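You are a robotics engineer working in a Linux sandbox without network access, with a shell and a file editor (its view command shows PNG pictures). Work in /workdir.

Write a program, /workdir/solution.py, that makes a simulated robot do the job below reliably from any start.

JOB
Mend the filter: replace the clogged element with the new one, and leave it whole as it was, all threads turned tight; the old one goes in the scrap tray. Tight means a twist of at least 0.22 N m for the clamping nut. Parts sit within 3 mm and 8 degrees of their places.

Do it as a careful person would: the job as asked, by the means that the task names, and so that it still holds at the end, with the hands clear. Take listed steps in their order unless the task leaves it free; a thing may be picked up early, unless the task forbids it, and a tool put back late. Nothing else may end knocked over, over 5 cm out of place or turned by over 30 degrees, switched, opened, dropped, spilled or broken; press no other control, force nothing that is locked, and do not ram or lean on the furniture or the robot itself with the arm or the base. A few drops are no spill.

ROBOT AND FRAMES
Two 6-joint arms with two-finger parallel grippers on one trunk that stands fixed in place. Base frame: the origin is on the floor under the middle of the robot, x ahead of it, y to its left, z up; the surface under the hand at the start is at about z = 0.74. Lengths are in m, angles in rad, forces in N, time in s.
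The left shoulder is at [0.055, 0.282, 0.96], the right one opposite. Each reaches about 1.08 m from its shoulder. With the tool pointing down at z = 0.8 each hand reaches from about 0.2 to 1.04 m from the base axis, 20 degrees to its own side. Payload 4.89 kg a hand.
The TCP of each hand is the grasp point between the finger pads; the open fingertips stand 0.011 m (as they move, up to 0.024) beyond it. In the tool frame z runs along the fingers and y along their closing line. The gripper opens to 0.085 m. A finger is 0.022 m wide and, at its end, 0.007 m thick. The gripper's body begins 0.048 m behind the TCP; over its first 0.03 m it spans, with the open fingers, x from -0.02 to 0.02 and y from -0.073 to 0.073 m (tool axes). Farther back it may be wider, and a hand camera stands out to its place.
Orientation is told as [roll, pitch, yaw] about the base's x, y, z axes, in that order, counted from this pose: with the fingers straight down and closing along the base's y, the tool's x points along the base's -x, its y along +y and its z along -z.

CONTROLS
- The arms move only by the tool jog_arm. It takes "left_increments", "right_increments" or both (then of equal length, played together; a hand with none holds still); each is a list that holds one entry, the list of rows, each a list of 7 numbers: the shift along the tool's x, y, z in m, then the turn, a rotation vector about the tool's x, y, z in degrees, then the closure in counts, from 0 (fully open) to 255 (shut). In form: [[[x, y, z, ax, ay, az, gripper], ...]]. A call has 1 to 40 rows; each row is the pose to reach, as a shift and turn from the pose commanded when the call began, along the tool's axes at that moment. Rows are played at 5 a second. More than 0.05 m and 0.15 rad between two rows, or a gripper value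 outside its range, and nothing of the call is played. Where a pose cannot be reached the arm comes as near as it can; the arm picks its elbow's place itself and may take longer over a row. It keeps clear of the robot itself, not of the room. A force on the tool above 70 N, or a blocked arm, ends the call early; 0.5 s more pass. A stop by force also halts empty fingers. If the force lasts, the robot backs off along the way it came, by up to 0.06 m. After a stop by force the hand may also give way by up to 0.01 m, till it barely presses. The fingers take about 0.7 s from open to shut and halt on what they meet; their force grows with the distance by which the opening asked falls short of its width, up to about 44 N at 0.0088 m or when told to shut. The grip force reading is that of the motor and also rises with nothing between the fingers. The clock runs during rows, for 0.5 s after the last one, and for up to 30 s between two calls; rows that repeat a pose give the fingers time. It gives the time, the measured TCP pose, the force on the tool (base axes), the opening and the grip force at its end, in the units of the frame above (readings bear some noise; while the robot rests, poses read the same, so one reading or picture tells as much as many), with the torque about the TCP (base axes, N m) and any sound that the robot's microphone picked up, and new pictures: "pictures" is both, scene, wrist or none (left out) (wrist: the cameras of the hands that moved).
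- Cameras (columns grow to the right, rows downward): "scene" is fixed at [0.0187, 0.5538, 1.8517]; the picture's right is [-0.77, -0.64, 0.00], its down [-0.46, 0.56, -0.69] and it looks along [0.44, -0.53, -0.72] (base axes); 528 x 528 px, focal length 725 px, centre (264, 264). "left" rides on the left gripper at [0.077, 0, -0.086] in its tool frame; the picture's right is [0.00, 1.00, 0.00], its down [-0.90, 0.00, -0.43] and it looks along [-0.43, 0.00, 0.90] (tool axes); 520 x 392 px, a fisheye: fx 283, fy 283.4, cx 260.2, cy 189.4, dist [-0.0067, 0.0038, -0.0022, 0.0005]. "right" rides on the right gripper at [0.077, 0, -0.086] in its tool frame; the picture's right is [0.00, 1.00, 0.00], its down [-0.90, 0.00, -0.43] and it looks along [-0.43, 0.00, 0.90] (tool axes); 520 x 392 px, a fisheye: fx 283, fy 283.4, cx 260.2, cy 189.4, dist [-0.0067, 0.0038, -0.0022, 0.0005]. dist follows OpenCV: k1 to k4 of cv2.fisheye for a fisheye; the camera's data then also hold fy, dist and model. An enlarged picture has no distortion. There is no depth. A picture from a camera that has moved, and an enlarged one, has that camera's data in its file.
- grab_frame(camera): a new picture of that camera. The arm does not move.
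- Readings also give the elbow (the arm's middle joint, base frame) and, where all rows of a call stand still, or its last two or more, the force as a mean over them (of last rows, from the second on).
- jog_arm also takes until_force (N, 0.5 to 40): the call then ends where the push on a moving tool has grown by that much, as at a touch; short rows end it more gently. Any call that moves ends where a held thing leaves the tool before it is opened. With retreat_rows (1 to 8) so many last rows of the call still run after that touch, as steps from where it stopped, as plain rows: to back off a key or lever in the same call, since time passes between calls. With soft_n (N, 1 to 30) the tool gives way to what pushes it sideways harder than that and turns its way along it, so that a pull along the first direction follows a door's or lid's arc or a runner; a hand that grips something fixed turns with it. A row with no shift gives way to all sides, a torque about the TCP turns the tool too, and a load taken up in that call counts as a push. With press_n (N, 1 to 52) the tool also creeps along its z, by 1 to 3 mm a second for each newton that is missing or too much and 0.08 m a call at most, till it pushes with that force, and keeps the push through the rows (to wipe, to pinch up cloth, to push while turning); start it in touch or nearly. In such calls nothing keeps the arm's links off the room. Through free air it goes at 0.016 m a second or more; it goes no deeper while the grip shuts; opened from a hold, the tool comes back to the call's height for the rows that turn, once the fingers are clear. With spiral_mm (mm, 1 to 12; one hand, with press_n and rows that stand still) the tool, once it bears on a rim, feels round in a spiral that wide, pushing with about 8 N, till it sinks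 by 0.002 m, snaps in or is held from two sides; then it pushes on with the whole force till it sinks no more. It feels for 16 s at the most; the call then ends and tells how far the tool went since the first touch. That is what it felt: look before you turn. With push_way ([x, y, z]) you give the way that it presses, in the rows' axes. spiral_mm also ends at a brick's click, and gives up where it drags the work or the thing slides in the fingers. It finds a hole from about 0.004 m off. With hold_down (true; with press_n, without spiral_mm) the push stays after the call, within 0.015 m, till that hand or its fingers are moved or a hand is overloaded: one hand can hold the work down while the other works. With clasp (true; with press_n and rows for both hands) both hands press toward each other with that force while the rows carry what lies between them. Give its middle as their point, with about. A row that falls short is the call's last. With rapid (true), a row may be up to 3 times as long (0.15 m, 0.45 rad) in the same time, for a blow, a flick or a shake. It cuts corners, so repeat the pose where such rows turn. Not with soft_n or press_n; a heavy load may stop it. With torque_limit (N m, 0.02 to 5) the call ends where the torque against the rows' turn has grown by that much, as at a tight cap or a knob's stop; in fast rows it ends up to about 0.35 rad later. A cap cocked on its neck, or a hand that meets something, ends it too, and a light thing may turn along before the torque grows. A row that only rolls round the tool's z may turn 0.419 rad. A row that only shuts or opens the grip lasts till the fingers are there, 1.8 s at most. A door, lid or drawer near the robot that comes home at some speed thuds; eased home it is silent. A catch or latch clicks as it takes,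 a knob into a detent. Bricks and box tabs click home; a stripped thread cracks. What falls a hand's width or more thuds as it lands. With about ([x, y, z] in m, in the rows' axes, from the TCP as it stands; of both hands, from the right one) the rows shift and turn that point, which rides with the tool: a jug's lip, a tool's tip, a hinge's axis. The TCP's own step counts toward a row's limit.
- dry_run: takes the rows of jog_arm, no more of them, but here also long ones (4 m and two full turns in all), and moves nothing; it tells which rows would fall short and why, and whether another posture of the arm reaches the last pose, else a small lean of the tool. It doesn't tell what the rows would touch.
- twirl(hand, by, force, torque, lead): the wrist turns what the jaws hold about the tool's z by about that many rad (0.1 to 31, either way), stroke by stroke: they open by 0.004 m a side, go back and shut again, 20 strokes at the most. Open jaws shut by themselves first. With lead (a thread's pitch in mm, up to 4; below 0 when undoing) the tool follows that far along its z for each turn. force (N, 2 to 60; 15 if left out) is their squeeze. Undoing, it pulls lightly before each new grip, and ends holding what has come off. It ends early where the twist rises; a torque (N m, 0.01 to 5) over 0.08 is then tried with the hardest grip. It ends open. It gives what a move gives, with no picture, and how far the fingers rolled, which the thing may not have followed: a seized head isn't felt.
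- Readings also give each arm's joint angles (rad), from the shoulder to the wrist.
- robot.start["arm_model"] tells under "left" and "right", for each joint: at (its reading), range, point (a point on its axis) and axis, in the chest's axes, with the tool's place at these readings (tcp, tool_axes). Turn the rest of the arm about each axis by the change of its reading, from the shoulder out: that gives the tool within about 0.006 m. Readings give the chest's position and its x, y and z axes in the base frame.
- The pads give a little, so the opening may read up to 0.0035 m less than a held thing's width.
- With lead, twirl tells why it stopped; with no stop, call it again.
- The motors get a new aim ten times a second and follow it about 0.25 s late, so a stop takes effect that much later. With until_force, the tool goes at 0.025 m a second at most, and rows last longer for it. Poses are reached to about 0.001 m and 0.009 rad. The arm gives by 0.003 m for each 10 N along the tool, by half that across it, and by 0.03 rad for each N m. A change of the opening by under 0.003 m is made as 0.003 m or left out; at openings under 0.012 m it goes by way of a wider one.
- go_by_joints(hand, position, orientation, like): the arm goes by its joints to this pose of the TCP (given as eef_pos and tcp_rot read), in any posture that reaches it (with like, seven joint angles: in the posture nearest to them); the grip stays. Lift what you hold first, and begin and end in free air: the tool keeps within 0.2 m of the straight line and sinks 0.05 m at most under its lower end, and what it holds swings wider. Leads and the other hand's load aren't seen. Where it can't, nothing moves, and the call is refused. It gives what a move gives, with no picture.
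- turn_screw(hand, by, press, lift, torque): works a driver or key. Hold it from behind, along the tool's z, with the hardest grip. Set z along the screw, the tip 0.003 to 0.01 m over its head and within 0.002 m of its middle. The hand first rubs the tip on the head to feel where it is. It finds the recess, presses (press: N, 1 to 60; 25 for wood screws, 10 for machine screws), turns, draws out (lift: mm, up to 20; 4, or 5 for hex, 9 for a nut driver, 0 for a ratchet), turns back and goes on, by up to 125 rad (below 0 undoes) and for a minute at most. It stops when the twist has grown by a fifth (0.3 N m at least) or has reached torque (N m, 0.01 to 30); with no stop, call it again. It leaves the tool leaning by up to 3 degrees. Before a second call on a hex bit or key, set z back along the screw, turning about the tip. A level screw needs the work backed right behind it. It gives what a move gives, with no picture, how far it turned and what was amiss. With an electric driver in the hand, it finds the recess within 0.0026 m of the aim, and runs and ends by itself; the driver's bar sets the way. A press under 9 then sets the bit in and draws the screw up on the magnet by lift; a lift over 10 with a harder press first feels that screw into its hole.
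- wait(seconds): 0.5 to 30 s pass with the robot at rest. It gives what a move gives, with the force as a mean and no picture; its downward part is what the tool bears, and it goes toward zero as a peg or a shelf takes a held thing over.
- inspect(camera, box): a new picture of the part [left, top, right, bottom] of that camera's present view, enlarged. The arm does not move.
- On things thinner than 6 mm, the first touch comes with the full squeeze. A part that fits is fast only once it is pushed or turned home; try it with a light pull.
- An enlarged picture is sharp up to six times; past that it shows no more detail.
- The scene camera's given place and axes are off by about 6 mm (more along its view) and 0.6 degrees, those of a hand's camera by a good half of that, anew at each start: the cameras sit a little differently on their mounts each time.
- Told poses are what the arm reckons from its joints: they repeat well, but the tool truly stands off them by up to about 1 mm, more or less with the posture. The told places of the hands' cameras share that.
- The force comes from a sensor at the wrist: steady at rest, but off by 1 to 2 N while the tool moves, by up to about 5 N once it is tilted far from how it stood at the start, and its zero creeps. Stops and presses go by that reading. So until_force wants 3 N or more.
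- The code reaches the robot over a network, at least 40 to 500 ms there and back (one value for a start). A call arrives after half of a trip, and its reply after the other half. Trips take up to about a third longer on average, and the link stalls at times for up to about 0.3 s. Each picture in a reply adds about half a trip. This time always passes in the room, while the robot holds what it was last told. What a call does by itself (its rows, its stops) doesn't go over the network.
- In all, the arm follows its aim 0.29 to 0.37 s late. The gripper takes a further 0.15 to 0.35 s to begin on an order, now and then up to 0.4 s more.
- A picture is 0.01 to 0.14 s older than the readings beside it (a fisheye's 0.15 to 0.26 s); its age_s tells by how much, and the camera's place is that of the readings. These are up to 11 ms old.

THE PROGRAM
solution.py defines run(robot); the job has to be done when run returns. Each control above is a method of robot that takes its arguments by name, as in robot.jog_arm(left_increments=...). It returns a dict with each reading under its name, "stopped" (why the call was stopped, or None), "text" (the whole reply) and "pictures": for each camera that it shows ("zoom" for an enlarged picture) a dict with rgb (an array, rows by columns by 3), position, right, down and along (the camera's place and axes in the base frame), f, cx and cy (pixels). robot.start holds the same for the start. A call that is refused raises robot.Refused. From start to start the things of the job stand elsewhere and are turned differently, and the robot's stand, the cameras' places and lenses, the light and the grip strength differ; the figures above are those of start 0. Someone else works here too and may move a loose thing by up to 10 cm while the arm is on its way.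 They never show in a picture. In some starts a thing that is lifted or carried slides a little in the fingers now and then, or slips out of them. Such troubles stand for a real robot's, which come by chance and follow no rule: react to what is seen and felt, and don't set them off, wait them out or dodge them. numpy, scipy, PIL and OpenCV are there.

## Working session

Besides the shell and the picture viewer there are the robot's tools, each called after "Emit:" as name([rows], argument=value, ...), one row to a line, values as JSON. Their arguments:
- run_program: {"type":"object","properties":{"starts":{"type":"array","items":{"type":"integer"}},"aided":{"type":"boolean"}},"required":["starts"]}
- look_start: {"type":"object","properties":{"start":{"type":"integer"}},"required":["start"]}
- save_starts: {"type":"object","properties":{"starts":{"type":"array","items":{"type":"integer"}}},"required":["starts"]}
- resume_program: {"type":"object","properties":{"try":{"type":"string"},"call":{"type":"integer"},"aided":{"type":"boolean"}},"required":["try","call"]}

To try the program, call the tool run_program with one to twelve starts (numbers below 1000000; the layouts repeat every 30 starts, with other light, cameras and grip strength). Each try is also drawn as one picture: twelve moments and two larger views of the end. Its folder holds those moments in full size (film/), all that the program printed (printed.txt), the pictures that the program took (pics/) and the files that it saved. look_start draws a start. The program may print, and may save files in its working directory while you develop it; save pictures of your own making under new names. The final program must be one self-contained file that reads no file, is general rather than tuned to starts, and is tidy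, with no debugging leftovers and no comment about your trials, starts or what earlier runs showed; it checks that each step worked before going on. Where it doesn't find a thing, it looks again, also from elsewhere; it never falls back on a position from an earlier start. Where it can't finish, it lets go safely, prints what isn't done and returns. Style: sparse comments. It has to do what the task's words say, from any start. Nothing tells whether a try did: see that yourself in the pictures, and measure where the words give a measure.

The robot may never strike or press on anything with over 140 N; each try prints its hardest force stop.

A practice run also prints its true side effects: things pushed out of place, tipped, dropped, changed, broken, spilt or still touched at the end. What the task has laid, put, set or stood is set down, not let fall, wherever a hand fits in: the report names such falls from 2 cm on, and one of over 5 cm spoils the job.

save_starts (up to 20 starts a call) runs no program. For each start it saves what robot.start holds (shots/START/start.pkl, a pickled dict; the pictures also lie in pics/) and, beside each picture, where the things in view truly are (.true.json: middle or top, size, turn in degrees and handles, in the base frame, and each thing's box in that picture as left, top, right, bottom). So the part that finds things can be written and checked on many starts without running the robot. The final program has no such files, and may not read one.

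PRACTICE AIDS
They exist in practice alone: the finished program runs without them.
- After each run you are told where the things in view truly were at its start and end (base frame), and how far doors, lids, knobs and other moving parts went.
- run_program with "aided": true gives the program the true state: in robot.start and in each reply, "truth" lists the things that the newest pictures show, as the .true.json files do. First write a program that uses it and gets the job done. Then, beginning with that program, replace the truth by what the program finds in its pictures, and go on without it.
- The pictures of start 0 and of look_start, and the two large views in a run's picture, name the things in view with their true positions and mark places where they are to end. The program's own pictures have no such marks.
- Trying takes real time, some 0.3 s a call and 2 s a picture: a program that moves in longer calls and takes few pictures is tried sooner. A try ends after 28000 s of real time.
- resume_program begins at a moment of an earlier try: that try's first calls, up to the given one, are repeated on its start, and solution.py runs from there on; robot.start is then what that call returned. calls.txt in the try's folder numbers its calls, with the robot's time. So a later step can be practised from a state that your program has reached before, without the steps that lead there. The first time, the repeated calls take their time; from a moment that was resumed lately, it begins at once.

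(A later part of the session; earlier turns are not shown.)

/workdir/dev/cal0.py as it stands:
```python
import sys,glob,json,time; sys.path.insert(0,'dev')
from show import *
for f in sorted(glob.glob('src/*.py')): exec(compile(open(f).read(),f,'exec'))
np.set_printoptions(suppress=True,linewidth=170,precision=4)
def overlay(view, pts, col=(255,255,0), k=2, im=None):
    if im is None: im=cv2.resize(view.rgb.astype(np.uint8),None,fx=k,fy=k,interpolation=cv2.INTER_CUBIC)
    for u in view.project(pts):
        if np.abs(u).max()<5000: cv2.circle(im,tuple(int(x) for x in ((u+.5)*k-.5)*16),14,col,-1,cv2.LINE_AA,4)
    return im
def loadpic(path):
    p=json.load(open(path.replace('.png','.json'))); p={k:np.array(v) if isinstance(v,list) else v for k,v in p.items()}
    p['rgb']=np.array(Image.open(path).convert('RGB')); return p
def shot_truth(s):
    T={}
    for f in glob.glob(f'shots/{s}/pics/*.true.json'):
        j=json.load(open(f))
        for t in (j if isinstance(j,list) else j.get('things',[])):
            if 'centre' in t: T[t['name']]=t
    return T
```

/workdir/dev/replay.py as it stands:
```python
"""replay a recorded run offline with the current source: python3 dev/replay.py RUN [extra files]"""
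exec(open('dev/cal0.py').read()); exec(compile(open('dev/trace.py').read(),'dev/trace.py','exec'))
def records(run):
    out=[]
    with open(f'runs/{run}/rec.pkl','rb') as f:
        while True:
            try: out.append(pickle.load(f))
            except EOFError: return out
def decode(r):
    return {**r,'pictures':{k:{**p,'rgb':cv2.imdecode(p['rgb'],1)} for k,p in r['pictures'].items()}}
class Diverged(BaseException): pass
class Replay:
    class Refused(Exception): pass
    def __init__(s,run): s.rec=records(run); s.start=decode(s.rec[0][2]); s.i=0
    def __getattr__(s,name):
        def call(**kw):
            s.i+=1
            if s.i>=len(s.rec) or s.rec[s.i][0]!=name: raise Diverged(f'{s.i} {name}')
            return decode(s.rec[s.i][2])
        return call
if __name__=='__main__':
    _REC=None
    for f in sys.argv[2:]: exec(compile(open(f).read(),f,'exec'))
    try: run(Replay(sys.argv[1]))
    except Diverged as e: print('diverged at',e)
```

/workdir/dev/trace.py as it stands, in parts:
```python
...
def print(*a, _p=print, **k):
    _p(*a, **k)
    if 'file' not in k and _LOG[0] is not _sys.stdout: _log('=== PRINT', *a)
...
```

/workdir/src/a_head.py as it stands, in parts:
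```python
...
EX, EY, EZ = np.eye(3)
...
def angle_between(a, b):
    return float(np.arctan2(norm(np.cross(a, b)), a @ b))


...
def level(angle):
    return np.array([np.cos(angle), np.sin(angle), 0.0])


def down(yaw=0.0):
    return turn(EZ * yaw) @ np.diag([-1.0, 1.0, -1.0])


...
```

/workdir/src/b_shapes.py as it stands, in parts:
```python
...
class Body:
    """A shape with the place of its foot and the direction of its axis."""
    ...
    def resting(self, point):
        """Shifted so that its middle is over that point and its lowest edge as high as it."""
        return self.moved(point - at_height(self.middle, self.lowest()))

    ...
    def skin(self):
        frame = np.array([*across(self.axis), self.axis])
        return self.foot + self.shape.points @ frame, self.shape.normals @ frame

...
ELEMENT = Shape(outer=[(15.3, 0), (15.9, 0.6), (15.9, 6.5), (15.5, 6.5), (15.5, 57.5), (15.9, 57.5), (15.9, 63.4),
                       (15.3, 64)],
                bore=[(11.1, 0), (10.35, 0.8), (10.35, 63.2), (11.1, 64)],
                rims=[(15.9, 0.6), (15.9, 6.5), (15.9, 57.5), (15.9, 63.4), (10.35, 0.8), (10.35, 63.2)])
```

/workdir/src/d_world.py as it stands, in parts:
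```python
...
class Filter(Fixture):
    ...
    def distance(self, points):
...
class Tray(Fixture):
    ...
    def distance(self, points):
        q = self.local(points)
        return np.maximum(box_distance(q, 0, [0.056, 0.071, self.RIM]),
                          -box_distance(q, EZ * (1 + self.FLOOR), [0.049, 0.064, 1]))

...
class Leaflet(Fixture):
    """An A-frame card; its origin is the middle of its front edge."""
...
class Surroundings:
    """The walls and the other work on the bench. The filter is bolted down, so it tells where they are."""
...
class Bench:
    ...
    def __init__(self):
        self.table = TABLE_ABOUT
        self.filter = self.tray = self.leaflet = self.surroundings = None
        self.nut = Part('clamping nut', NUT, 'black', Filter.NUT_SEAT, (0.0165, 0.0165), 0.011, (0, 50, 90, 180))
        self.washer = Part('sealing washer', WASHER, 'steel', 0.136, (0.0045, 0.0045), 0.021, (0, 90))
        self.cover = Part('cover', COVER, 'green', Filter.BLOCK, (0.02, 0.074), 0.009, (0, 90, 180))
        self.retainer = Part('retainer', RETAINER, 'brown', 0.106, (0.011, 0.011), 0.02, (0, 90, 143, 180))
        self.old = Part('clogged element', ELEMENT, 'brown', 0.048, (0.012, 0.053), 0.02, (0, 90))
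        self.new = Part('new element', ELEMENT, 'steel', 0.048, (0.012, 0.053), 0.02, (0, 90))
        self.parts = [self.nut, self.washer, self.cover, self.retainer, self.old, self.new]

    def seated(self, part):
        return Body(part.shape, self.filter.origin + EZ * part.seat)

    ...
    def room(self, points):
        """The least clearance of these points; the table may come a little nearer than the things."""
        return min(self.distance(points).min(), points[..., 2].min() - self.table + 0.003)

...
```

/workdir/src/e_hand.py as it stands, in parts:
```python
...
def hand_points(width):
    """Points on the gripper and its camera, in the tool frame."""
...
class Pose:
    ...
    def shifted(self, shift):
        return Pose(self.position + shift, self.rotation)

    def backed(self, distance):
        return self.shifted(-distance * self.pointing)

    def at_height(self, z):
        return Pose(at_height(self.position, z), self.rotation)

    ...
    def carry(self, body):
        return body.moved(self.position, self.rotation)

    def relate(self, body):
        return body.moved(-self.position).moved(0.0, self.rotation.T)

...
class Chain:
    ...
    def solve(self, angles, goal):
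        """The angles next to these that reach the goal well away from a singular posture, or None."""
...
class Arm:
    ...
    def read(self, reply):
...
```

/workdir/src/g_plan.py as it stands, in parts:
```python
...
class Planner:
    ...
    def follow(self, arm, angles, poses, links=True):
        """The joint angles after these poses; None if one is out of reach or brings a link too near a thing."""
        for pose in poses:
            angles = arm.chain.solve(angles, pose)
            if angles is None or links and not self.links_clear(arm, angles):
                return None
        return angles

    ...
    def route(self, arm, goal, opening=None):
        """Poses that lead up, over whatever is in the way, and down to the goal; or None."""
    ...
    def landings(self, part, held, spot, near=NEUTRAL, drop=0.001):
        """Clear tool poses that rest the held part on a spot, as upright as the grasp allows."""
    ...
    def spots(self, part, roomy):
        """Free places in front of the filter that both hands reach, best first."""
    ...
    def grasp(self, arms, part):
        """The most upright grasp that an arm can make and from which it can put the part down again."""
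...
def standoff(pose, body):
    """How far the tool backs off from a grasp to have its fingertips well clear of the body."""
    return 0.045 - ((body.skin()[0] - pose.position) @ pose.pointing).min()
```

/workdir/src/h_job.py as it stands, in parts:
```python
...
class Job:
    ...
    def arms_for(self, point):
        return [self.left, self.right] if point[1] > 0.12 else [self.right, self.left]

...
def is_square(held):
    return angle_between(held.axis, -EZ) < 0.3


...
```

View /workdir/dev/m.png

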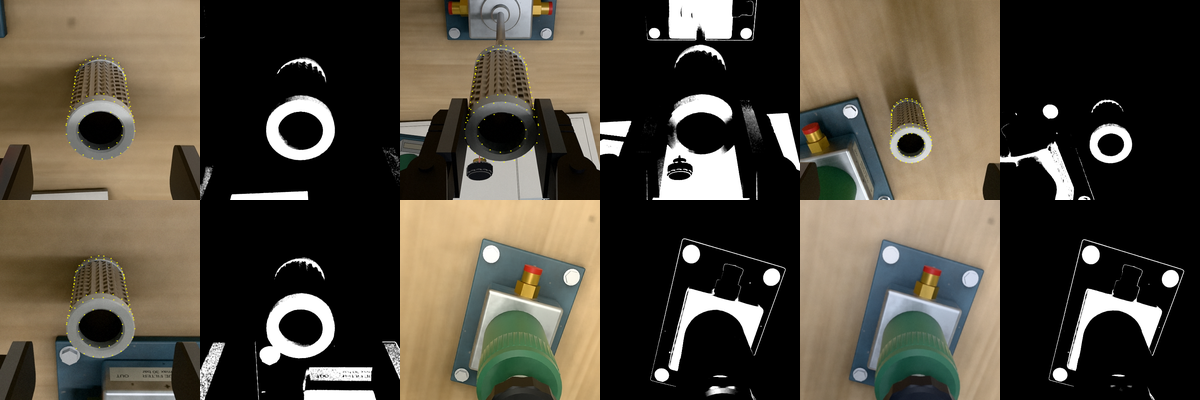

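```bash
cd /workdir && cat > dev/t14.py <<'EOF'
"""offline: can a dropped part be stood up again? t14.py N [part]"""
exec(open('dev/replay.py').read().replace("__name__=='__main__'","0"))
import collections
rng=np.random.default_rng(int(sys.argv[3]) if len(sys.argv)>3 else 0)
R=Replay('023_start4'); job=Job(R); b=job.bench; plan=job.plan
def put(arm,pose):
    poses=plan.route(arm,pose)
    if poses is None: return False
    arm.angles=plan.follow(arm,arm.angles,poses); arm.aim=arm.pose=pose; return True
home={a:a.chain.solve(a.angles,a.home) for a in job.arms}
def reset():
    for a in job.arms: a.angles=home[a]; a.aim=a.pose=a.home; a.part=a.held=None; a.width=.085
def scene(name):
    o=np.array([rng.choice([.595,.595,.645,.695,.745]),rng.choice([-.06,-.01,.04,.04]),.74])
    b.filter=Filter(o,0); b.tray=Tray(o+[.03,-.24,0],0); b.surroundings=Surroundings(b.filter)
    b.leaflet=Leaflet(o+[rng.uniform(.11,.17),rng.uniform(-.08,.1),0],rng.uniform(-.15,.15))
    for p in b.parts: p.body=None
    while 1:
        b.new.body=Body(ELEMENT,o+[rng.uniform(-.15,.1),rng.uniform(0,.27),0])
        if b.distance(b.new.body.skin()[0],but=b.new).min()>.025: break
    order=['nut','washer','cover','retainer','old']; k=order.index(name) if name in order else 5
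    for i,n in enumerate(order):
        p=getattr(b,n)
        if i<k and n!='old': p.body=Body(p.shape,plan.spots(p,False)[0])
        elif i>k: p.body=b.seated(p)
    part=getattr(b,name); part.body=None
    while 1:
        tilt=rng.choice(part.tilts); pos=o+np.r_[rng.normal([-.1,-.1 if name=='old' else 0],.1),0]
        body=Body(part.shape,pos,level(rng.uniform(0,7))*np.sin(tilt)+EZ*np.cos(tilt)).resting(pos)
        if b.distance(body.skin()[0]).min()>0 and pos[0]>o[0]-.38: part.body=body; return part
stats=collections.defaultdict(collections.Counter)
for name in (sys.argv[2].split(',') if len(sys.argv)>2 else ['nut','washer','cover','retainer','old','new']):
  for trial in range(int(sys.argv[1])):
    reset(); part=scene(name); t0=round(np.degrees(part.body.tilt)); first=part.body; path=[]; res='loop'; tm=time.time()
    gap=b.distance(first.skin()[0],but=part).min()
    for step in range(6):
        reset()
        try: arm,pose,opening=plan.grasp(job.arms_for(part.body.middle),part)
        except Trouble: res='nograsp'; break
        held=pose.relate(part.body); put(arm,pose.backed(standoff(pose,part.body))); arm.angles=plan.follow(arm,arm.angles,[pose.shifted(EZ*.03)],links=False); arm.aim=arm.pose=pose.shifted(EZ*.03)
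        if arm.angles is None: res='nolift'; break
        arm.part,arm.held,arm.width=part,held,part.width; part.body=None
        path.append(round(np.degrees(angle_between(held.axis,-EZ))))
        if is_square(held): res='ok'; break
        for spot in plan.spots(part,True):
            look=any(plan.room([q],np.vstack([hand_points(.085),held.skin()[0]]))>.02 and put(arm,q) for q in (Pose(spot+level(y)*.06+EZ*r,down(y)) for r,y in itertools.product((.19,.25,.31),(0,.8,-.8))))
            L=look and next((l for l in itertools.islice(plan.landings(part,held,spot,drop=.006),12) if put(arm,l.shifted(EZ*.055))),None)
            if L: break
        else: res='nopark'; break
        part.body=L.carry(held); part.body=part.body.resting(at_height(part.body.middle,.74))
        if name=='retainer' and abs(part.body.tilt-np.pi/2)<.1 or name=='nut' and abs(part.body.tilt-np.pi/2)<.1: pass
    stats[name,t0][res+str(path if res=='ok' else '')]+=1
    if res!='ok': print(name,t0,res,path,'at',(first.middle-b.filter.origin)[:2].round(3),'ax',first.axis.round(2),f'gap {gap:.3f} ox {b.filter.origin[0]} {time.time()-tm:.0f}s',flush=True)
for k in sorted(stats): print(k,dict(stats[k]))
EOF
(timeout 550 python3 dev/t14.py 24 nut,washer,cover > /tmp/a.txt 2>&1 &  timeout 550 python3 dev/t14.py 24 retainer,old,new > /tmp/b.txt 2>&1; wait); cat /tmp/a.txt /tmp/b.txt
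```

```text
     > grasp right p=[0.5929 0.0371 0.7776] z=[-0.58  0.54 -0.61] x=[-0.78 -0.14  0.61] open=0.061 [0.4s]
     > grasp right p=[ 0.555  -0.      0.7675] z=[ 0. -0. -1.] x=[-1.  0. -0.] open=0.061 [0.3s]
     > grasp right p=[ 0.4507 -0.1191  0.7649] z=[ 0.14  0.86 -0.5 ] x=[0.08 0.49 0.87] open=0.061 [0.2s]
     > grasp right p=[ 0.455  -0.1     0.7675] z=[ 0. -0. -1.] x=[-1.  0. -0.] open=0.061 [0.2s]
     > grasp right p=[ 0.7943 -0.0859  0.7675] z=[-0. -0. -1.] x=[-0.26 -0.97  0.  ] open=0.061 [0.4s]
     > grasp left p=[0.826  0.1667 0.7722] z=[ 0.18  0.19 -0.97] x=[-0.72  0.7   0.  ] open=0.051 [2.1s]
     > grasp right p=[ 0.5668 -0.0039  0.7776] z=[-0.71  0.35 -0.61] x=[-0.71 -0.35  0.61] open=0.061 [0.4s]
     > grasp right p=[ 0.555  -0.      0.7675] z=[ 0.  0. -1.] x=[-1.  0. -0.] open=0.061 [0.2s]
     > grasp right p=[ 0.3858 -0.1286  0.7622] z=[-0.84  0.22 -0.5 ] x=[-0.48  0.13  0.87] open=0.061 [0.2s]
     > grasp right p=[ 0.4168 -0.1039  0.7776] z=[-0.71  0.35 -0.61] x=[-0.71 -0.35  0.61] open=0.061 [0.3s]
     > grasp right p=[ 0.405  -0.1     0.7675] z=[ 0.  0. -1.] x=[-1.  0. -0.] open=0.061 [0.5s]
     > grasp left p=[0.6634 0.1404 0.7675] z=[ 0.  0. -1.] x=[-0.  1.  0.] open=0.061 [0.7s]
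     > grasp right p=[ 0.4365 -0.0582  0.7653] z=[-0.32  0.7  -0.64] x=[-0.27  0.58  0.77] open=0.061 [0.2s]
     > grasp left p=[0.5261 0.2039 0.7672] z=[-0.59 -0.39 -0.71] x=[-0.59 -0.39  0.71] open=0.061 [0.3s]
     > grasp right p=[ 0.455  -0.      0.7675] z=[ 0.  0. -1.] x=[-1.  0. -0.] open=0.061 [0.2s]
     > grasp left p=[0.692  0.15   0.7658] z=[ 0.22 -0.73 -0.64] x=[-0.19  0.62 -0.77] open=0.061 [0.3s]
     > grasp right p=[ 0.5376 -0.0677  0.7704] z=[ 0.  0. -1.] x=[-0.99 -0.11 -0.  ] open=0.061 [0.6s]
     > grasp right p=[ 0.4168 -0.0539  0.7776] z=[-0.71  0.35 -0.61] x=[-0.71 -0.35  0.61] open=0.061 [0.3s]
     > grasp right p=[ 0.405  -0.05    0.7675] z=[ 0. -0. -1.] x=[-1.  0. -0.] open=0.061 [0.2s]
     > grasp right p=[ 0.484  -0.0462  0.7622] z=[-0.22  0.84 -0.5 ] x=[-0.13  0.48  0.87] open=0.061 [0.3s]
     > grasp right p=[ 0.4168 -0.0039  0.7776] z=[-0.71  0.35 -0.61] x=[-0.71 -0.35  0.61] open=0.061 [0.3s]
     > grasp right p=[ 0.405  -0.      0.7675] z=[ 0.  0. -1.] x=[-1.  0. -0.] open=0.061 [0.2s]
     > grasp left p=[0.7039 0.1385 0.7622] z=[-0.43 -0.75 -0.5 ] x=[-0.25 -0.43  0.87] open=0.061 [0.5s]
     > grasp right p=[ 0.5168 -0.0539  0.7776] z=[-0.71  0.35 -0.61] x=[-0.71 -0.35  0.61] open=0.061 [0.3s]
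     > grasp right p=[ 0.505  -0.05    0.7675] z=[ 0.  0. -1.] x=[-1.  0. -0.] open=0.061 [0.2s]
     > grasp right p=[ 0.3936 -0.0634  0.7649] z=[ 0.72 -0.48 -0.5 ] x=[ 0.42 -0.28  0.87] open=0.061 [0.2s]
     > grasp right p=[ 0.505  -0.1     0.7675] z=[ 0.  0. -1.] x=[-1.  0. -0.] open=0.061 [0.2s]
     > grasp left p=[0.4828 0.1203 0.7757] z=[-0.76  0.09 -0.64] x=[-0.5   0.56  0.66] open=0.061 [0.2s]
     > grasp left p=[0.3571 0.1429 0.7622] z=[-0.87  0.   -0.5 ] x=[-0.5  -0.    0.87] open=0.061 [0.3s]
     > grasp right p=[ 0.4168 -0.0039  0.7776] z=[-0.71  0.35 -0.61] x=[-0.71 -0.35  0.61] open=0.061 [0.3s]
     > grasp right p=[ 0.405  -0.      0.7675] z=[ 0.  0. -1.] x=[-1.  0. -0.] open=0.061 [0.3s]
     > grasp left p=[0.4857 0.0719 0.7649] z=[ 0.74  0.45 -0.5 ] x=[0.43 0.26 0.87] open=0.061 [0.3s]
     > grasp right p=[ 0.455  -0.1     0.7675] z=[ 0.  0. -1.] x=[-1.  0. -0.] open=0.061 [0.2s]
     > grasp right p=[ 0.699  -0.0814  0.7776] z=[ 0.72 -0.34 -0.61] x=[ 0.16 -0.77  0.61] open=0.061 [0.4s]
     > grasp right p=[ 0.455  -0.      0.7675] z=[ 0.  0. -1.] x=[-1.  0. -0.] open=0.061 [0.2s]
     > grasp right p=[ 0.5474 -0.0437  0.7675] z=[-0.  0. -1.] x=[-1.  0.  0.] open=0.061 [0.2s]
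     > grasp left p=[0.4828 0.1057 0.7672] z=[-0.44 -0.55 -0.71] x=[-0.44 -0.55  0.71] open=0.061 [8.0s]
     > grasp right p=[ 0.405  -0.      0.7675] z=[ 0.  0. -1.] x=[-1.  0. -0.] open=0.061 [0.2s]
     > grasp right p=[ 0.4895 -0.1712  0.7649] z=[ 0.53  0.68 -0.5 ] x=[0.31 0.39 0.87] open=0.061 [0.2s]
     > grasp right p=[ 0.455  -0.1     0.7675] z=[ 0.  0. -1.] x=[-1.  0. -0.] open=0.061 [0.2s]
     > grasp right p=[ 0.4486 -0.3206  0.7675] z=[-0.  0. -1.] x=[-1.  0.  0.] open=0.061 [0.2s]
     > grasp right p=[0.4296 0.0592 0.7686] z=[-0.34  0.05 -0.94] x=[-0.93  0.13  0.34] open=0.061 [0.4s]
     > grasp right p=[ 0.455  -0.      0.7675] z=[ 0.  0. -1.] x=[-1.  0. -0.] open=0.061 [0.4s]
     > grasp left p=[0.5119 0.2746 0.7675] z=[-0.  0. -1.] x=[-1.  0.  0.] open=0.061 [0.3s]
     > grasp right p=[ 0.4034 -0.0427  0.7675] z=[-0.  0. -1.] x=[-1.  0.  0.] open=0.061 [0.4s]
     > grasp right p=[ 0.4206 -0.1887  0.7653] z=[ 0.  0. -1.] x=[-0.97  0.23  0.  ] open=0.045 [7.2s]
     > grasp right p=[ 0.385  -0.24    0.7653] z=[-0. -0. -1.] x=[-1. -0.  0.] open=0.045 [10.2s]
     > grasp right p=[ 0.385  -0.24    0.7653] z=[-0.  0. -1.] x=[-1.  0.  0.] open=0.045 [9.4s]
     > grasp right p=[ 0.385  -0.24    0.7653] z=[-0.  0. -1.] x=[-1.  0.  0.] open=0.045 [6.4s]
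     > grasp right p=[ 0.385  -0.24    0.7653] z=[-0.  0. -1.] x=[-1.  0.  0.] open=0.045 [6.5s]
     > grasp right p=[ 0.385  -0.24    0.7653] z=[-0.  0. -1.] x=[-1.  0.  0.] open=0.045 [6.7s]
washer 90 loop [90, 90, 90, 90, 90, 90] at [-0.174 -0.129] ax [ 0.97 -0.23  0.  ] gap 0.061 ox 0.595 48s
=== PRINT washer 90 loop [90, 90, 90, 90, 90, 90] at [-0.174 -0.129] ax [ 0.97 -0.23  0.  ] gap 0.061 ox 0.595 48s
     > grasp right p=[ 0.3947 -0.024   0.7653] z=[ 0.  0. -1.] x=[-0.98  0.17  0.  ] open=0.045 [4.5s]
     > grasp right p=[ 0.385  -0.14    0.7653] z=[ 0.  0. -1.] x=[-1.  0.  0.] open=0.045 [4.7s]
     > grasp right p=[ 0.385  -0.14    0.7653] z=[ 0.  0. -1.] x=[-1.  0.  0.] open=0.045 [4.4s]
     > grasp right p=[ 0.385  -0.14    0.7653] z=[ 0.  0. -1.] x=[-1.  0.  0.] open=0.045 [4.8s]
     > grasp right p=[ 0.385  -0.14    0.7653] z=[ 0.  0. -1.] x=[-1.  0.  0.] open=0.045 [4.6s]
     > grasp right p=[ 0.385  -0.14    0.7653] z=[ 0.  0. -1.] x=[-1.  0.  0.] open=0.045 [5.0s]
washer 90 loop [90, 90, 90, 90, 90, 90] at [-0.2   -0.064] ax [-0.98  0.17  0.  ] gap 0.028 ox 0.595 29s
=== PRINT washer 90 loop [90, 90, 90, 90, 90, 90] at [-0.2   -0.064] ax [-0.98  0.17  0.  ] gap 0.028 ox 0.595 29s
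     > grasp right p=[0.4658 0.0201 0.7653] z=[ 0.  0. -1.] x=[-0.26  0.96  0.  ] open=0.045 [4.3s]
     > grasp right p=[ 0.385  -0.19    0.7653] z=[-0.  0. -1.] x=[-1.  0.  0.] open=0.045 [5.8s]
     > grasp right p=[ 0.385  -0.19    0.7653] z=[-0.  0. -1.] x=[-1.  0.  0.] open=0.045 [5.4s]
     > grasp right p=[ 0.385  -0.19    0.7653] z=[-0.  0. -1.] x=[-1.  0.  0.] open=0.045 [5.0s]
     > grasp right p=[ 0.385  -0.19    0.7653] z=[-0.  0. -1.] x=[-1.  0.  0.] open=0.045 [5.0s]
     > grasp right p=[ 0.385  -0.19    0.7653] z=[-0.  0. -1.] x=[-1.  0.  0.] open=0.045 [6.6s]
washer 90 loop [90, 90, 90, 90, 90, 90] at [-0.129  0.03 ] ax [ 0.26 -0.96  0.  ] gap 0.045 ox 0.595 33s
=== PRINT washer 90 loop [90, 90, 90, 90, 90, 90] at [-0.129  0.03 ] ax [ 0.26 -0.96  0.  ] gap 0.045 ox 0.595 33s
     > grasp right p=[0.6207 0.032  0.7739] z=[ 0.03  0.5  -0.87] x=[-1.    0.07  0.  ] open=0.045 [2.6s]
     > grasp right p=[ 0.485  -0.14    0.7653] z=[ 0.  0. -1.] x=[-1.  0. -0.] open=0.045 [6.0s]
     > grasp right p=[ 0.485  -0.14    0.7653] z=[ 0.  0. -1.] x=[-1.  0.  0.] open=0.045 [4.5s]
     > grasp right p=[ 0.485  -0.14    0.7653] z=[ 0.  0. -1.] x=[-1.  0.  0.] open=0.045 [4.2s]
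     > grasp right p=[ 0.485  -0.14    0.7653] z=[ 0.  0. -1.] x=[-1.  0.  0.] open=0.045 [4.3s]
     > grasp right p=[ 0.485  -0.14    0.7653] z=[ 0.  0. -1.] x=[-1.  0.  0.] open=0.045 [4.7s]
washer 90 loop [90, 90, 90, 90, 90, 90] at [-0.074 -0.003] ax [-1.    0.07  0.  ] gap 0.023 ox 0.695 28s
=== PRINT washer 90 loop [90, 90, 90, 90, 90, 90] at [-0.074 -0.003] ax [-1.    0.07  0.  ] gap 0.023 ox 0.695 28s
     > grasp left p=[0.3845 0.143  0.7653] z=[ 0.  0. -1.] x=[-1.   -0.01 -0.  ] open=0.045 [3.9s]
     > grasp right p=[ 0.385  -0.14    0.7653] z=[-0.  0. -1.] x=[-1.  0.  0.] open=0.045 [4.3s]
     > grasp right p=[ 0.385  -0.14    0.7653] z=[-0.  0. -1.] x=[-1.  0.  0.] open=0.045 [4.3s]
     > grasp right p=[ 0.385  -0.14    0.7653] z=[-0.  0. -1.] x=[-1.  0.  0.] open=0.045 [4.4s]
     > grasp right p=[ 0.385  -0.14    0.7653] z=[-0.  0. -1.] x=[-1.  0.  0.] open=0.045 [3.9s]
     > grasp right p=[ 0.385  -0.14    0.7653] z=[-0.  0. -1.] x=[-1.  0.  0.] open=0.045 [4.5s]
washer 90 loop [90, 90, 90, 90, 90, 90] at [-0.211  0.103] ax [1.   0.01 0.  ] gap 0.125 ox 0.595 26s
=== PRINT washer 90 loop [90, 90, 90, 90, 90, 90] at [-0.211  0.103] ax [1.   0.01 0.  ] gap 0.125 ox 0.595 26s
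     > grasp right p=[ 0.6336 -0.0182  0.7655] z=[-0.  0. -1.] x=[-1.  0.  0.] open=0.045 [0.2s]
     > grasp right p=[ 0.527  -0.0673  0.7653] z=[ 0.  0. -1.] x=[-0.87 -0.49 -0.  ] open=0.045 [2.0s]
     > grasp right p=[ 0.385  -0.14    0.7653] z=[-0.  0. -1.] x=[-1.  0.  0.] open=0.045 [4.2s]
     > grasp right p=[ 0.385  -0.14    0.7653] z=[-0.  0. -1.] x=[-1.  0.  0.] open=0.045 [4.8s]
     > grasp right p=[ 0.385  -0.14    0.7653] z=[-0.  0. -1.] x=[-1.  0.  0.] open=0.045 [4.7s]
     > grasp right p=[ 0.385  -0.14    0.7653] z=[-0.  0. -1.] x=[-1.  0.  0.] open=0.045 [4.4s]
     > grasp right p=[ 0.385  -0.14    0.7653] z=[-0.  0. -1.] x=[-1.  0.  0.] open=0.045 [4.8s]
washer 90 loop [90, 90, 90, 90, 90, 90] at [-0.068 -0.107] ax [0.87 0.49 0.  ] gap 0.037 ox 0.595 26s
=== PRINT washer 90 loop [90, 90, 90, 90, 90, 90] at [-0.068 -0.107] ax [0.87 0.49 0.  ] gap 0.037 ox 0.595 26s
     > grasp right p=[0.6336 0.1091 0.7653] z=[ 0.  0. -1.] x=[-1.   -0.02 -0.  ] open=0.045 [2.4s]
     > grasp right p=[ 0.485  -0.24    0.7653] z=[-0.  0. -1.] x=[-1.  0.  0.] open=0.045 [8.9s]
     > grasp right p=[ 0.485  -0.24    0.7653] z=[-0.  0. -1.] x=[-1.  0.  0.] open=0.045 [8.1s]
     > grasp right p=[ 0.485  -0.24    0.7653] z=[-0.  0. -1.] x=[-1.  0.  0.] open=0.045 [9.6s]
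     > grasp right p=[ 0.485  -0.24    0.7653] z=[-0.  0. -1.] x=[-1.  0.  0.] open=0.045 [9.2s]
     > grasp right p=[ 0.485  -0.24    0.7653] z=[-0.  0. -1.] x=[-1.  0.  0.] open=0.045 [9.4s]
washer 90 loop [90, 90, 90, 90, 90, 90] at [-0.061  0.169] ax [1.   0.02 0.  ] gap 0.040 ox 0.695 49s
=== PRINT washer 90 loop [90, 90, 90, 90, 90, 90] at [-0.061  0.169] ax [1.   0.02 0.  ] gap 0.040 ox 0.695 49s
     > grasp right p=[0.5795 0.0893 0.7655] z=[ 0.  0. -1.] x=[-0.  1.  0.] open=0.045 [0.5s]
     > grasp right p=[0.5685 0.0211 0.7655] z=[-0.  0. -1.] x=[-1.  0.  0.] open=0.045 [0.3s]
     > grasp right p=[ 0.4471 -0.0467  0.7653] z=[ 0.  0. -1.] x=[-0.56  0.83  0.  ] open=0.045 [7.3s]
     > grasp right p=[ 0.485  -0.14    0.7653] z=[-0.  0. -1.] x=[-1.  0.  0.] open=0.045 [5.9s]
     > grasp right p=[ 0.485  -0.14    0.7653] z=[-0.  0. -1.] x=[-1.  0.  0.] open=0.045 [6.0s]
     > grasp right p=[ 0.485  -0.14    0.7653] z=[-0.  0. -1.] x=[-1.  0.  0.] open=0.045 [6.6s]
     > grasp right p=[ 0.485  -0.14    0.7653] z=[-0.  0. -1.] x=[-1.  0.  0.] open=0.045 [6.9s]
     > grasp right p=[ 0.485  -0.14    0.7653] z=[-0.  0. -1.] x=[-1.  0.  0.] open=0.045 [6.1s]
washer 90 loop [90, 90, 90, 90, 90, 90] at [-0.248 -0.087] ax [ 0.56 -0.83  0.  ] gap 0.077 ox 0.695 41s
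=== PRINT washer 90 loop [90, 90, 90, 90, 90, 90] at [-0.248 -0.087] ax [ 0.56 -0.83  0.  ] gap 0.077 ox 0.695 41s
     > grasp right p=[0.6786 0.0854 0.7696] z=[ 0.24 -0.09 -0.97] x=[-0.35 -0.94 -0.  ] open=0.035 [0.8s]
     > grasp right p=[ 0.535  -0.14    0.7653] z=[-0.  0. -1.] x=[-1.  0.  0.] open=0.045 [9.3s]
     > grasp right p=[ 0.535  -0.14    0.7653] z=[ 0.  0. -1.] x=[-1.  0.  0.] open=0.045 [9.3s]
     > grasp right p=[ 0.535  -0.14    0.7653] z=[ 0.  0. -1.] x=[-1.  0.  0.] open=0.045 [9.5s]
     > grasp right p=[ 0.535  -0.14    0.7653] z=[ 0.  0. -1.] x=[-1.  0. -0.] open=0.045 [9.6s]
     > grasp right p=[ 0.535  -0.14    0.7653] z=[ 0.  0. -1.] x=[-1.  0.  0.] open=0.045 [9.6s]
washer 90 loop [90, 90, 90, 90, 90, 90] at [-0.064  0.044] ax [0.35 0.94 0.  ] gap 0.007 ox 0.745 51s
=== PRINT washer 90 loop [90, 90, 90, 90, 90, 90] at [-0.064  0.044] ax [0.35 0.94 0.  ] gap 0.007 ox 0.745 51s
     > grasp right p=[0.569  0.0584 0.7653] z=[-0.  0. -1.] x=[-0.62 -0.78  0.  ] open=0.045 [4.6s]
     > grasp right p=[ 0.535  -0.14    0.7653] z=[ 0.  0. -1.] x=[-1.  0. -0.] open=0.045 [9.8s]
     > grasp right p=[ 0.535  -0.14    0.7653] z=[ 0.  0. -1.] x=[-1.  0.  0.] open=0.045 [9.2s]
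     > grasp right p=[ 0.535  -0.14    0.7653] z=[ 0.  0. -1.] x=[-1.  0.  0.] open=0.045 [10.7s]
     > grasp right p=[ 0.535  -0.14    0.7653] z=[ 0.  0. -1.] x=[-1.  0.  0.] open=0.045 [9.8s]
     > grasp right p=[ 0.535  -0.14    0.7653] z=[ 0.  0. -1.] x=[-1.  0.  0.] open=0.045 [10.5s]
washer 90 loop [90, 90, 90, 90, 90, 90] at [-0.176  0.018] ax [-0.62 -0.78  0.  ] gap 0.033 ox 0.745 58s
=== PRINT washer 90 loop [90, 90, 90, 90, 90, 90] at [-0.176  0.018] ax [-0.62 -0.78  0.  ] gap 0.033 ox 0.745 58s
     > grasp right p=[ 0.5101 -0.0737  0.7653] z=[ 0.  0. -1.] x=[-0.42  0.91 -0.  ] open=0.045 [5.0s]
     > grasp right p=[ 0.435  -0.14    0.7653] z=[-0.  0. -1.] x=[-1.  0.  0.] open=0.045 [8.5s]
     > grasp right p=[ 0.435  -0.14    0.7653] z=[ 0.  0. -1.] x=[-1.  0. -0.] open=0.045 [10.0s]
     > grasp right p=[ 0.435  -0.14    0.7653] z=[ 0.  0. -1.] x=[-1.  0.  0.] open=0.045 [8.5s]
     > grasp right p=[ 0.435  -0.14    0.7653] z=[ 0.  0. -1.] x=[-1.  0.  0.] open=0.045 [8.7s]
     > grasp right p=[ 0.435  -0.14    0.7653] z=[ 0.  0. -1.] x=[-1.  0.  0.] open=0.045 [9.9s]
washer 90 loop [90, 90, 90, 90, 90, 90] at [-0.135 -0.114] ax [-0.42  0.91  0.  ] gap 0.050 ox 0.645 54s
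=== PRINT washer 90 loop [90, 90, 90, 90, 90, 90] at [-0.135 -0.114] ax [-0.42  0.91  0.  ] gap 0.050 ox 0.645 54s
     > grasp right p=[ 0.6531 -0.21    0.7655] z=[ 0.  0. -1.] x=[-0.  1.  0.] open=0.045 [0.6s]
     > grasp right p=[0.491  0.0507 0.7655] z=[-0.  0. -1.] x=[-0.26  0.97  0.  ] open=0.045 [0.5s]
     > grasp left p=[0.5058 0.1572 0.7655] z=[-0.  0. -1.] x=[-1.  0.  0.] open=0.045 [0.3s]
     > grasp right p=[ 0.6263 -0.1454  0.7739] z=[ 0.17  0.47 -0.87] x=[-0.94  0.35  0.  ] open=0.045 [2.1s]
     > grasp right p=[ 0.425  -0.      0.7653] z=[ 0.  0. -1.] x=[-1.  0. -0.] open=0.045 [6.2s]
     > grasp right p=[ 0.425  -0.      0.7653] z=[ 0.  0. -1.] x=[-1.  0.  0.] open=0.045 [5.6s]
     > grasp right p=[ 0.425  -0.      0.7653] z=[ 0.  0. -1.] x=[-1.  0.  0.] open=0.045 [5.0s]
     > grasp right p=[ 0.425  -0.      0.7653] z=[ 0.  0. -1.] x=[-1.  0. -0.] open=0.045 [5.0s]
     > grasp right p=[ 0.425  -0.      0.7653] z=[ 0.  0. -1.] x=[-1.  0.  0.] open=0.045 [5.1s]
washer 90 loop [90, 90, 90, 90, 90, 90] at [-0.067 -0.08 ] ax [-0.94  0.35  0.  ] gap 0.014 ox 0.695 31s
=== PRINT washer 90 loop [90, 90, 90, 90, 90, 90] at [-0.067 -0.08 ] ax [-0.94  0.35  0.  ] gap 0.014 ox 0.695 31s
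     > grasp right p=[ 0.5197 -0.3999  0.7653] z=[ 0.  0. -1.] x=[-0.52  0.85 -0.  ] open=0.045 [5.4s]
     > grasp right p=[ 0.435  -0.19    0.7653] z=[ 0.  0. -1.] x=[-1.  0.  0.] open=0.045 [5.3s]
     > grasp right p=[ 0.435  -0.19    0.7653] z=[ 0.  0. -1.] x=[-1.  0.  0.] open=0.045 [4.6s]
     > grasp right p=[ 0.435  -0.19    0.7653] z=[ 0.  0. -1.] x=[-1.  0.  0.] open=0.045 [6.0s]
     > grasp right p=[ 0.435  -0.19    0.7653] z=[ 0.  0. -1.] x=[-1.  0. -0.] open=0.045 [6.1s]
     > grasp right p=[ 0.435  -0.19    0.7653] z=[ 0.  0. -1.] x=[-1.  0.  0.] open=0.045 [6.3s]
washer 90 loop [90, 90, 90, 90, 90, 90] at [-0.125 -0.39 ] ax [-0.52  0.85  0.  ] gap 0.115 ox 0.645 36s
=== PRINT washer 90 loop [90, 90, 90, 90, 90, 90] at [-0.125 -0.39 ] ax [-0.52  0.85  0.  ] gap 0.115 ox 0.645 36s
     > grasp right p=[ 0.4659 -0.0458  0.7655] z=[-0.  0. -1.] x=[-0.87  0.5   0.  ] open=0.045 [0.3s]
     > grasp right p=[ 0.6904 -0.179   0.7655] z=[-0.  0. -1.] x=[-0.97  0.26  0.  ] open=0.045 [0.4s]
     > grasp right p=[ 0.6093 -0.0644  0.7655] z=[-0.  0. -1.] x=[-1.  0.  0.] open=0.045 [0.4s]
     > grasp right p=[0.6777 0.019  0.7655] z=[-0.  0. -1.] x=[-0.87  0.5   0.  ] open=0.045 [0.4s]
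     > grasp right p=[0.5823 0.0402 0.7725] z=[ 0.04  0.36 -0.93] x=[-0.78  0.59  0.2 ] open=0.054 [0.6s]
     > grasp right p=[ 0.535 -0.14   0.767] z=[ 0.  0. -1.] x=[-1. -0. -0.] open=0.054 [7.3s]
     > grasp right p=[ 0.535 -0.14   0.767] z=[-0.  0. -1.] x=[-1.  0.  0.] open=0.054 [8.0s]
     > grasp right p=[ 0.535 -0.14   0.767] z=[-0.  0. -1.] x=[-1.  0.  0.] open=0.054 [8.4s]
     > grasp right p=[ 0.535 -0.14   0.767] z=[-0.  0. -1.] x=[-1.  0.  0.] open=0.054 [7.8s]
     > grasp right p=[ 0.535 -0.14   0.767] z=[-0.  0. -1.] x=[-1.  0.  0.] open=0.054 [8.4s]
retainer 143 loop [135, 90, 90, 90, 90, 90] at [-0.162  0.004] ax [ 0.58 -0.17 -0.8 ] gap 0.011 ox 0.745 42s
=== PRINT retainer 143 loop [135, 90, 90, 90, 90, 90] at [-0.162  0.004] ax [ 0.58 -0.17 -0.8 ] gap 0.011 ox 0.745 42s
     > grasp right p=[ 0.4476 -0.1083  0.7751] z=[ 0.47  0.23 -0.85] x=[-0.38 -0.82 -0.43] open=0.054 [0.3s]
     > grasp right p=[0.375 0.08  0.767] z=[ 0.  0. -1.] x=[-1.  0. -0.] open=0.054 [5.7s]
     > grasp right p=[0.375 0.08  0.767] z=[ 0.  0. -1.] x=[-1.  0.  0.] open=0.054 [5.5s]
     > grasp right p=[0.375 0.08  0.767] z=[ 0.  0. -1.] x=[-1.  0.  0.] open=0.054 [5.4s]
     > grasp right p=[0.375 0.08  0.767] z=[ 0.  0. -1.] x=[-1.  0. -0.] open=0.054 [6.5s]
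     > grasp right p=[0.375 0.08  0.767] z=[ 0.  0. -1.] x=[-1.  0.  0.] open=0.054 [5.1s]
retainer 143 loop [120, 90, 90, 90, 90, 90] at [-0.192 -0.046] ax [-0.1  -0.59 -0.8 ] gap 0.007 ox 0.645 30s
=== PRINT retainer 143 loop [120, 90, 90, 90, 90, 90] at [-0.192 -0.046] ax [-0.1  -0.59 -0.8 ] gap 0.007 ox 0.645 30s
     > grasp right p=[ 0.7943 -0.0859  0.771 ] z=[-0.  0. -1.] x=[-0.26  0.97  0.  ] open=0.054 [0.2s]
     > grasp left p=[0.8229 0.1682 0.7745] z=[ 0.2   0.3  -0.93] x=[-0.41  0.89  0.2 ] open=0.054 [0.6s]
     > grasp right p=[ 0.535 -0.14   0.767] z=[ 0.  0. -1.] x=[-1. -0. -0.] open=0.054 [8.3s]
     > grasp right p=[ 0.535 -0.14   0.767] z=[-0.  0. -1.] x=[-1.  0.  0.] open=0.054 [8.7s]
     > grasp right p=[ 0.535 -0.14   0.767] z=[-0.  0. -1.] x=[-1.  0.  0.] open=0.054 [7.3s]
     > grasp right p=[ 0.535 -0.14   0.767] z=[-0.  0. -1.] x=[-1.  0.  0.] open=0.054 [8.8s]
     > grasp right p=[ 0.535 -0.14   0.767] z=[-0.  0. -1.] x=[-1.  0.  0.] open=0.054 [11.1s]
retainer 143 loop [135, 90, 90, 90, 90, 90] at [0.08  0.132] ax [ 0.43 -0.42 -0.8 ] gap 0.019 ox 0.745 47s
=== PRINT retainer 143 loop [135, 90, 90, 90, 90, 90] at [0.08  0.132] ax [ 0.43 -0.42 -0.8 ] gap 0.019 ox 0.745 47s
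     > grasp right p=[ 0.3713 -0.1247  0.767 ] z=[ 0.48 -0.13 -0.87] x=[-0.84  0.22 -0.5 ] open=0.054 [6.6s]
     > grasp right p=[0.325 0.04  0.767] z=[ 0.  0. -1.] x=[-0.87  0.5  -0.  ] open=0.054 [5.7s]
     > grasp right p=[0.325 0.04  0.767] z=[ 0.  0. -1.] x=[-1.  0.  0.] open=0.054 [7.1s]
     > grasp right p=[0.325 0.04  0.767] z=[ 0.  0. -1.] x=[-1.  0.  0.] open=0.054 [5.1s]
     > grasp right p=[0.325 0.04  0.767] z=[ 0.  0. -1.] x=[-1.  0.  0.] open=0.054 [7.0s]
     > grasp right p=[0.325 0.04  0.767] z=[ 0.  0. -1.] x=[-1.  0.  0.] open=0.054 [5.5s]
retainer 180 loop [150, 90, 90, 90, 90, 90] at [-0.218 -0.066] ax [-0.  0. -1.] gap 0.005 ox 0.595 39s
=== PRINT retainer 180 loop [150, 90, 90, 90, 90, 90] at [-0.218 -0.066] ax [-0.  0. -1.] gap 0.005 ox 0.595 39s
     > grasp left p=[0.6634 0.1404 0.771 ] z=[ 0.  0. -1.] x=[-0.  1.  0.] open=0.054 [0.3s]
     > grasp right p=[0.3733 0.0594 0.7642] z=[-0.55 -0.58 -0.6 ] x=[-0.42 -0.43  0.8 ] open=0.054 [0.2s]
     > grasp right p=[0.385 0.09  0.767] z=[-0.  0. -1.] x=[-1.  0.  0.] open=0.054 [3.4s]
     > grasp right p=[0.385 0.09  0.767] z=[-0.  0. -1.] x=[-1.  0.  0.] open=0.054 [3.5s]
     > grasp right p=[0.385 0.09  0.767] z=[-0.  0. -1.] x=[-1.  0.  0.] open=0.054 [3.3s]
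     > grasp right p=[0.385 0.09  0.767] z=[-0.  0. -1.] x=[-1.  0.  0.] open=0.054 [3.0s]
     > grasp right p=[0.385 0.09  0.767] z=[-0.  0. -1.] x=[-1.  0.  0.] open=0.054 [3.0s]
retainer 143 loop [90, 90, 90, 90, 90, 90] at [-0.228  0.063] ax [ 0.42  0.43 -0.8 ] gap 0.094 ox 0.595 18s
=== PRINT retainer 143 loop [90, 90, 90, 90, 90, 90] at [-0.228  0.063] ax [ 0.42  0.43 -0.8 ] gap 0.094 ox 0.595 18s
     > grasp left p=[0.5147 0.1446 0.767 ] z=[ 0.48 -0.13 -0.87] x=[-0.84  0.22 -0.5 ] open=0.054 [12.0s]
     > grasp left p=[0.425 0.16  0.767] z=[ 0.  0. -1.] x=[-1.  0. -0.] open=0.054 [4.2s]
     > grasp left p=[0.425 0.16  0.767] z=[ 0.  0. -1.] x=[-1.  0.  0.] open=0.054 [4.3s]
     > grasp left p=[0.425 0.16  0.767] z=[ 0.  0. -1.] x=[-1.  0.  0.] open=0.054 [4.3s]
     > grasp left p=[0.425 0.16  0.767] z=[ 0.  0. -1.] x=[-1.  0.  0.] open=0.054 [4.5s]
     > grasp left p=[0.425 0.16  0.767] z=[ 0.  0. -1.] x=[-1.  0.  0.] open=0.054 [5.5s]
retainer 180 loop [150, 90, 90, 90, 90, 90] at [-0.075  0.103] ax [ 0. -0. -1.] gap 0.030 ox 0.595 36s
=== PRINT retainer 180 loop [150, 90, 90, 90, 90, 90] at [-0.075  0.103] ax [ 0. -0. -1.] gap 0.030 ox 0.595 36s
     > grasp right p=[ 0.5131 -0.0774  0.767 ] z=[ 0.35 -0.35 -0.87] x=[-0.61  0.61 -0.5 ] open=0.054 [12.9s]
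     > grasp right p=[ 0.535 -0.19   0.767] z=[ 0.  0. -1.] x=[-1.  0. -0.] open=0.054 [9.4s]
     > grasp right p=[ 0.535 -0.19   0.767] z=[ 0.  0. -1.] x=[-1.  0.  0.] open=0.054 [12.3s]
     > grasp right p=[ 0.535 -0.19   0.767] z=[ 0.  0. -1.] x=[-1.  0.  0.] open=0.054 [12.4s]
     > grasp right p=[ 0.535 -0.19   0.767] z=[ 0.  0. -1.] x=[-1.  0.  0.] open=0.054 [12.1s]
     > grasp right p=[ 0.535 -0.19   0.767] z=[ 0.  0. -1.] x=[-1.  0.  0.] open=0.054 [13.0s]
retainer 180 loop [150, 90, 90, 90, 90, 90] at [-0.228 -0.071] ax [ 0. -0. -1.] gap 0.029 ox 0.745 74s
=== PRINT retainer 180 loop [150, 90, 90, 90, 90, 90] at [-0.228 -0.071] ax [ 0. -0. -1.] gap 0.029 ox 0.745 74s
     > grasp left p=[0.4137 0.1821 0.767 ] z=[ 0.5   0.   -0.87] x=[-0.87 -0.   -0.5 ] open=0.054 [6.1s]
     > grasp left p=[0.385 0.14  0.767] z=[ 0.  0. -1.] x=[-1.  0. -0.] open=0.054 [7.4s]
     > grasp left p=[0.385 0.14  0.767] z=[ 0.  0. -1.] x=[-1.  0.  0.] open=0.054 [7.9s]
     > grasp left p=[0.385 0.14  0.767] z=[ 0.  0. -1.] x=[-1.  0.  0.] open=0.054 [8.2s]
     > grasp left p=[0.385 0.14  0.767] z=[ 0.  0. -1.] x=[-1.  0.  0.] open=0.054 [7.4s]
     > grasp left p=[0.385 0.14  0.767] z=[ 0.  0. -1.] x=[-1.  0.  0.] open=0.054 [7.6s]
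retainer 180 loop [150, 90, 90, 90, 90, 90] at [-0.176  0.142] ax [ 0.  0. -1.] gap 0.134 ox 0.595 47s
=== PRINT retainer 180 loop [150, 90, 90, 90, 90, 90] at [-0.176  0.142] ax [ 0.  0. -1.] gap 0.134 ox 0.595 47s
     > grasp right p=[ 0.6692 -0.0192  0.7701] z=[ 0.15  0.21 -0.97] x=[-0.82  0.58 -0.  ] open=0.054 [1.8s]
     > grasp left p=[0.475 0.14  0.767] z=[-0. -0. -1.] x=[-1. -0.  0.] open=0.054 [3.0s]
     > grasp left p=[0.475 0.14  0.767] z=[-0.  0. -1.] x=[-1.  0.  0.] open=0.054 [3.0s]
     > grasp left p=[0.475 0.14  0.767] z=[-0.  0. -1.] x=[-1.  0.  0.] open=0.054 [2.8s]
     > grasp left p=[0.475 0.14  0.767] z=[-0.  0. -1.] x=[-1.  0.  0.] open=0.054 [2.9s]
     > grasp left p=[0.475 0.14  0.767] z=[-0.  0. -1.] x=[-1.  0.  0.] open=0.054 [3.1s]
retainer 90 loop [90, 90, 90, 90, 90, 90] at [-0.074 -0.057] ax [ 0.82 -0.58  0.  ] gap 0.017 ox 0.745 18s
=== PRINT retainer 90 loop [90, 90, 90, 90, 90, 90] at [-0.074 -0.057] ax [ 0.82 -0.58  0.  ] gap 0.017 ox 0.745 18s
     > grasp right p=[0.529  0.0824 0.767 ] z=[ 0.  0. -1.] x=[-1.   -0.09 -0.  ] open=0.054 [0.5s]
     > grasp left p=[0.425 0.16  0.767] z=[-0.  0. -1.] x=[-1.  0.  0.] open=0.054 [5.3s]
     > grasp left p=[0.425 0.16  0.767] z=[-0.  0. -1.] x=[-1.  0.  0.] open=0.054 [5.9s]
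     > grasp left p=[0.425 0.16  0.767] z=[-0.  0. -1.] x=[-1.  0.  0.] open=0.054 [6.2s]
     > grasp left p=[0.425 0.16  0.767] z=[-0.  0. -1.] x=[-1.  0.  0.] open=0.054 [6.4s]
     > grasp left p=[0.425 0.16  0.767] z=[-0.  0. -1.] x=[-1.  0.  0.] open=0.054 [6.1s]
retainer 90 loop [90, 90, 90, 90, 90, 90] at [-0.066  0.042] ax [1.   0.09 0.  ] gap 0.009 ox 0.595 33s
=== PRINT retainer 90 loop [90, 90, 90, 90, 90, 90] at [-0.066  0.042] ax [1.   0.09 0.  ] gap 0.009 ox 0.595 33s
     > grasp right p=[ 0.6161 -0.0517  0.771 ] z=[-0. -0. -1.] x=[-0.71 -0.71  0.  ] open=0.054 [0.4s]
     > grasp right p=[0.2497 0.0913 0.767 ] z=[ 0.5  -0.   -0.87] x=[-0.87 -0.   -0.5 ] open=0.054 [12.2s]
     > grasp right p=[ 0.425 -0.16   0.767] z=[-0.  0. -1.] x=[-0.87 -0.5  -0.  ] open=0.054 [15.6s]
     > grasp right p=[ 0.425 -0.16   0.767] z=[ 0.  0. -1.] x=[-1.  0.  0.] open=0.054 [11.9s]
     > grasp right p=[ 0.425 -0.16   0.767] z=[ 0.  0. -1.] x=[-1.  0.  0.] open=0.054 [11.1s]
     > grasp right p=[ 0.425 -0.16   0.767] z=[ 0.  0. -1.] x=[-1.  0.  0.] open=0.054 [12.7s]
     > grasp right p=[ 0.425 -0.16   0.767] z=[ 0.  0. -1.] x=[-1.  0. -0.] open=0.054 [10.0s]
retainer 180 loop [150, 90, 90, 90, 90, 90] at [-0.34   0.051] ax [ 0. -0. -1.] gap 0.116 ox 0.595 77s
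=== PRINT retainer 180 loop [150, 90, 90, 90, 90, 90] at [-0.34   0.051] ax [ 0. -0. -1.] gap 0.116 ox 0.595 77s
     > grasp right p=[0.5315 0.0541 0.7701] z=[ 0.05 -0.25 -0.97] x=[-0.98 -0.2   0.  ] open=0.054 [1.5s]
     > grasp right p=[0.385 0.09  0.767] z=[-0. -0. -1.] x=[-1. -0.  0.] open=0.054 [6.0s]
     > grasp right p=[0.385 0.09  0.767] z=[-0.  0. -1.] x=[-1.  0.  0.] open=0.054 [5.0s]
     > grasp right p=[0.385 0.09  0.767] z=[-0.  0. -1.] x=[-1.  0.  0.] open=0.054 [6.1s]
     > grasp right p=[0.385 0.09  0.767] z=[-0.  0. -1.] x=[-1.  0.  0.] open=0.054 [5.6s]
     > grasp right p=[0.385 0.09  0.767] z=[-0.  0. -1.] x=[-1.  0.  0.] open=0.054 [5.9s]
retainer 90 loop [90, 90, 90, 90, 90, 90] at [-0.063  0.061] ax [0.98 0.2  0.  ] gap 0.006 ox 0.595 32s
=== PRINT retainer 90 loop [90, 90, 90, 90, 90, 90] at [-0.063  0.061] ax [0.98 0.2  0.  ] gap 0.006 ox 0.595 32s
     > grasp left p=[0.5921 0.1813 0.7731] z=[ 0.48 -0.22 -0.85] x=[-0.87 -0.23 -0.43] open=0.054 [0.4s]
     > grasp right p=[ 0.535 -0.14   0.767] z=[ 0.  0. -1.] x=[-1.  0. -0.] open=0.054 [8.3s]
     > grasp right p=[ 0.535 -0.14   0.767] z=[ 0.  0. -1.] x=[-1.  0. -0.] open=0.054 [8.3s]
     > grasp right p=[ 0.535 -0.14   0.767] z=[ 0.  0. -1.] x=[-1.  0.  0.] open=0.054 [7.9s]
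     > grasp right p=[ 0.535 -0.14   0.767] z=[ 0.  0. -1.] x=[-1.  0.  0.] open=0.054 [9.0s]
     > grasp right p=[ 0.535 -0.14   0.767] z=[ 0.  0. -1.] x=[-1.  0. -0.] open=0.054 [11.0s]
retainer 143 loop [120, 90, 90, 90, 90, 90] at [-0.148  0.139] ax [-0.52 -0.31 -0.8 ] gap 0.041 ox 0.745 47s
=== PRINT retainer 143 loop [120, 90, 90, 90, 90, 90] at [-0.148  0.139] ax [-0.52 -0.31 -0.8 ] gap 0.041 ox 0.745 47s
     > grasp right p=[ 0.7049 -0.0866  0.7705] z=[ 0.4  -0.15 -0.9 ] x=[-0.66  0.63 -0.4 ] open=0.054 [0.4s]
```

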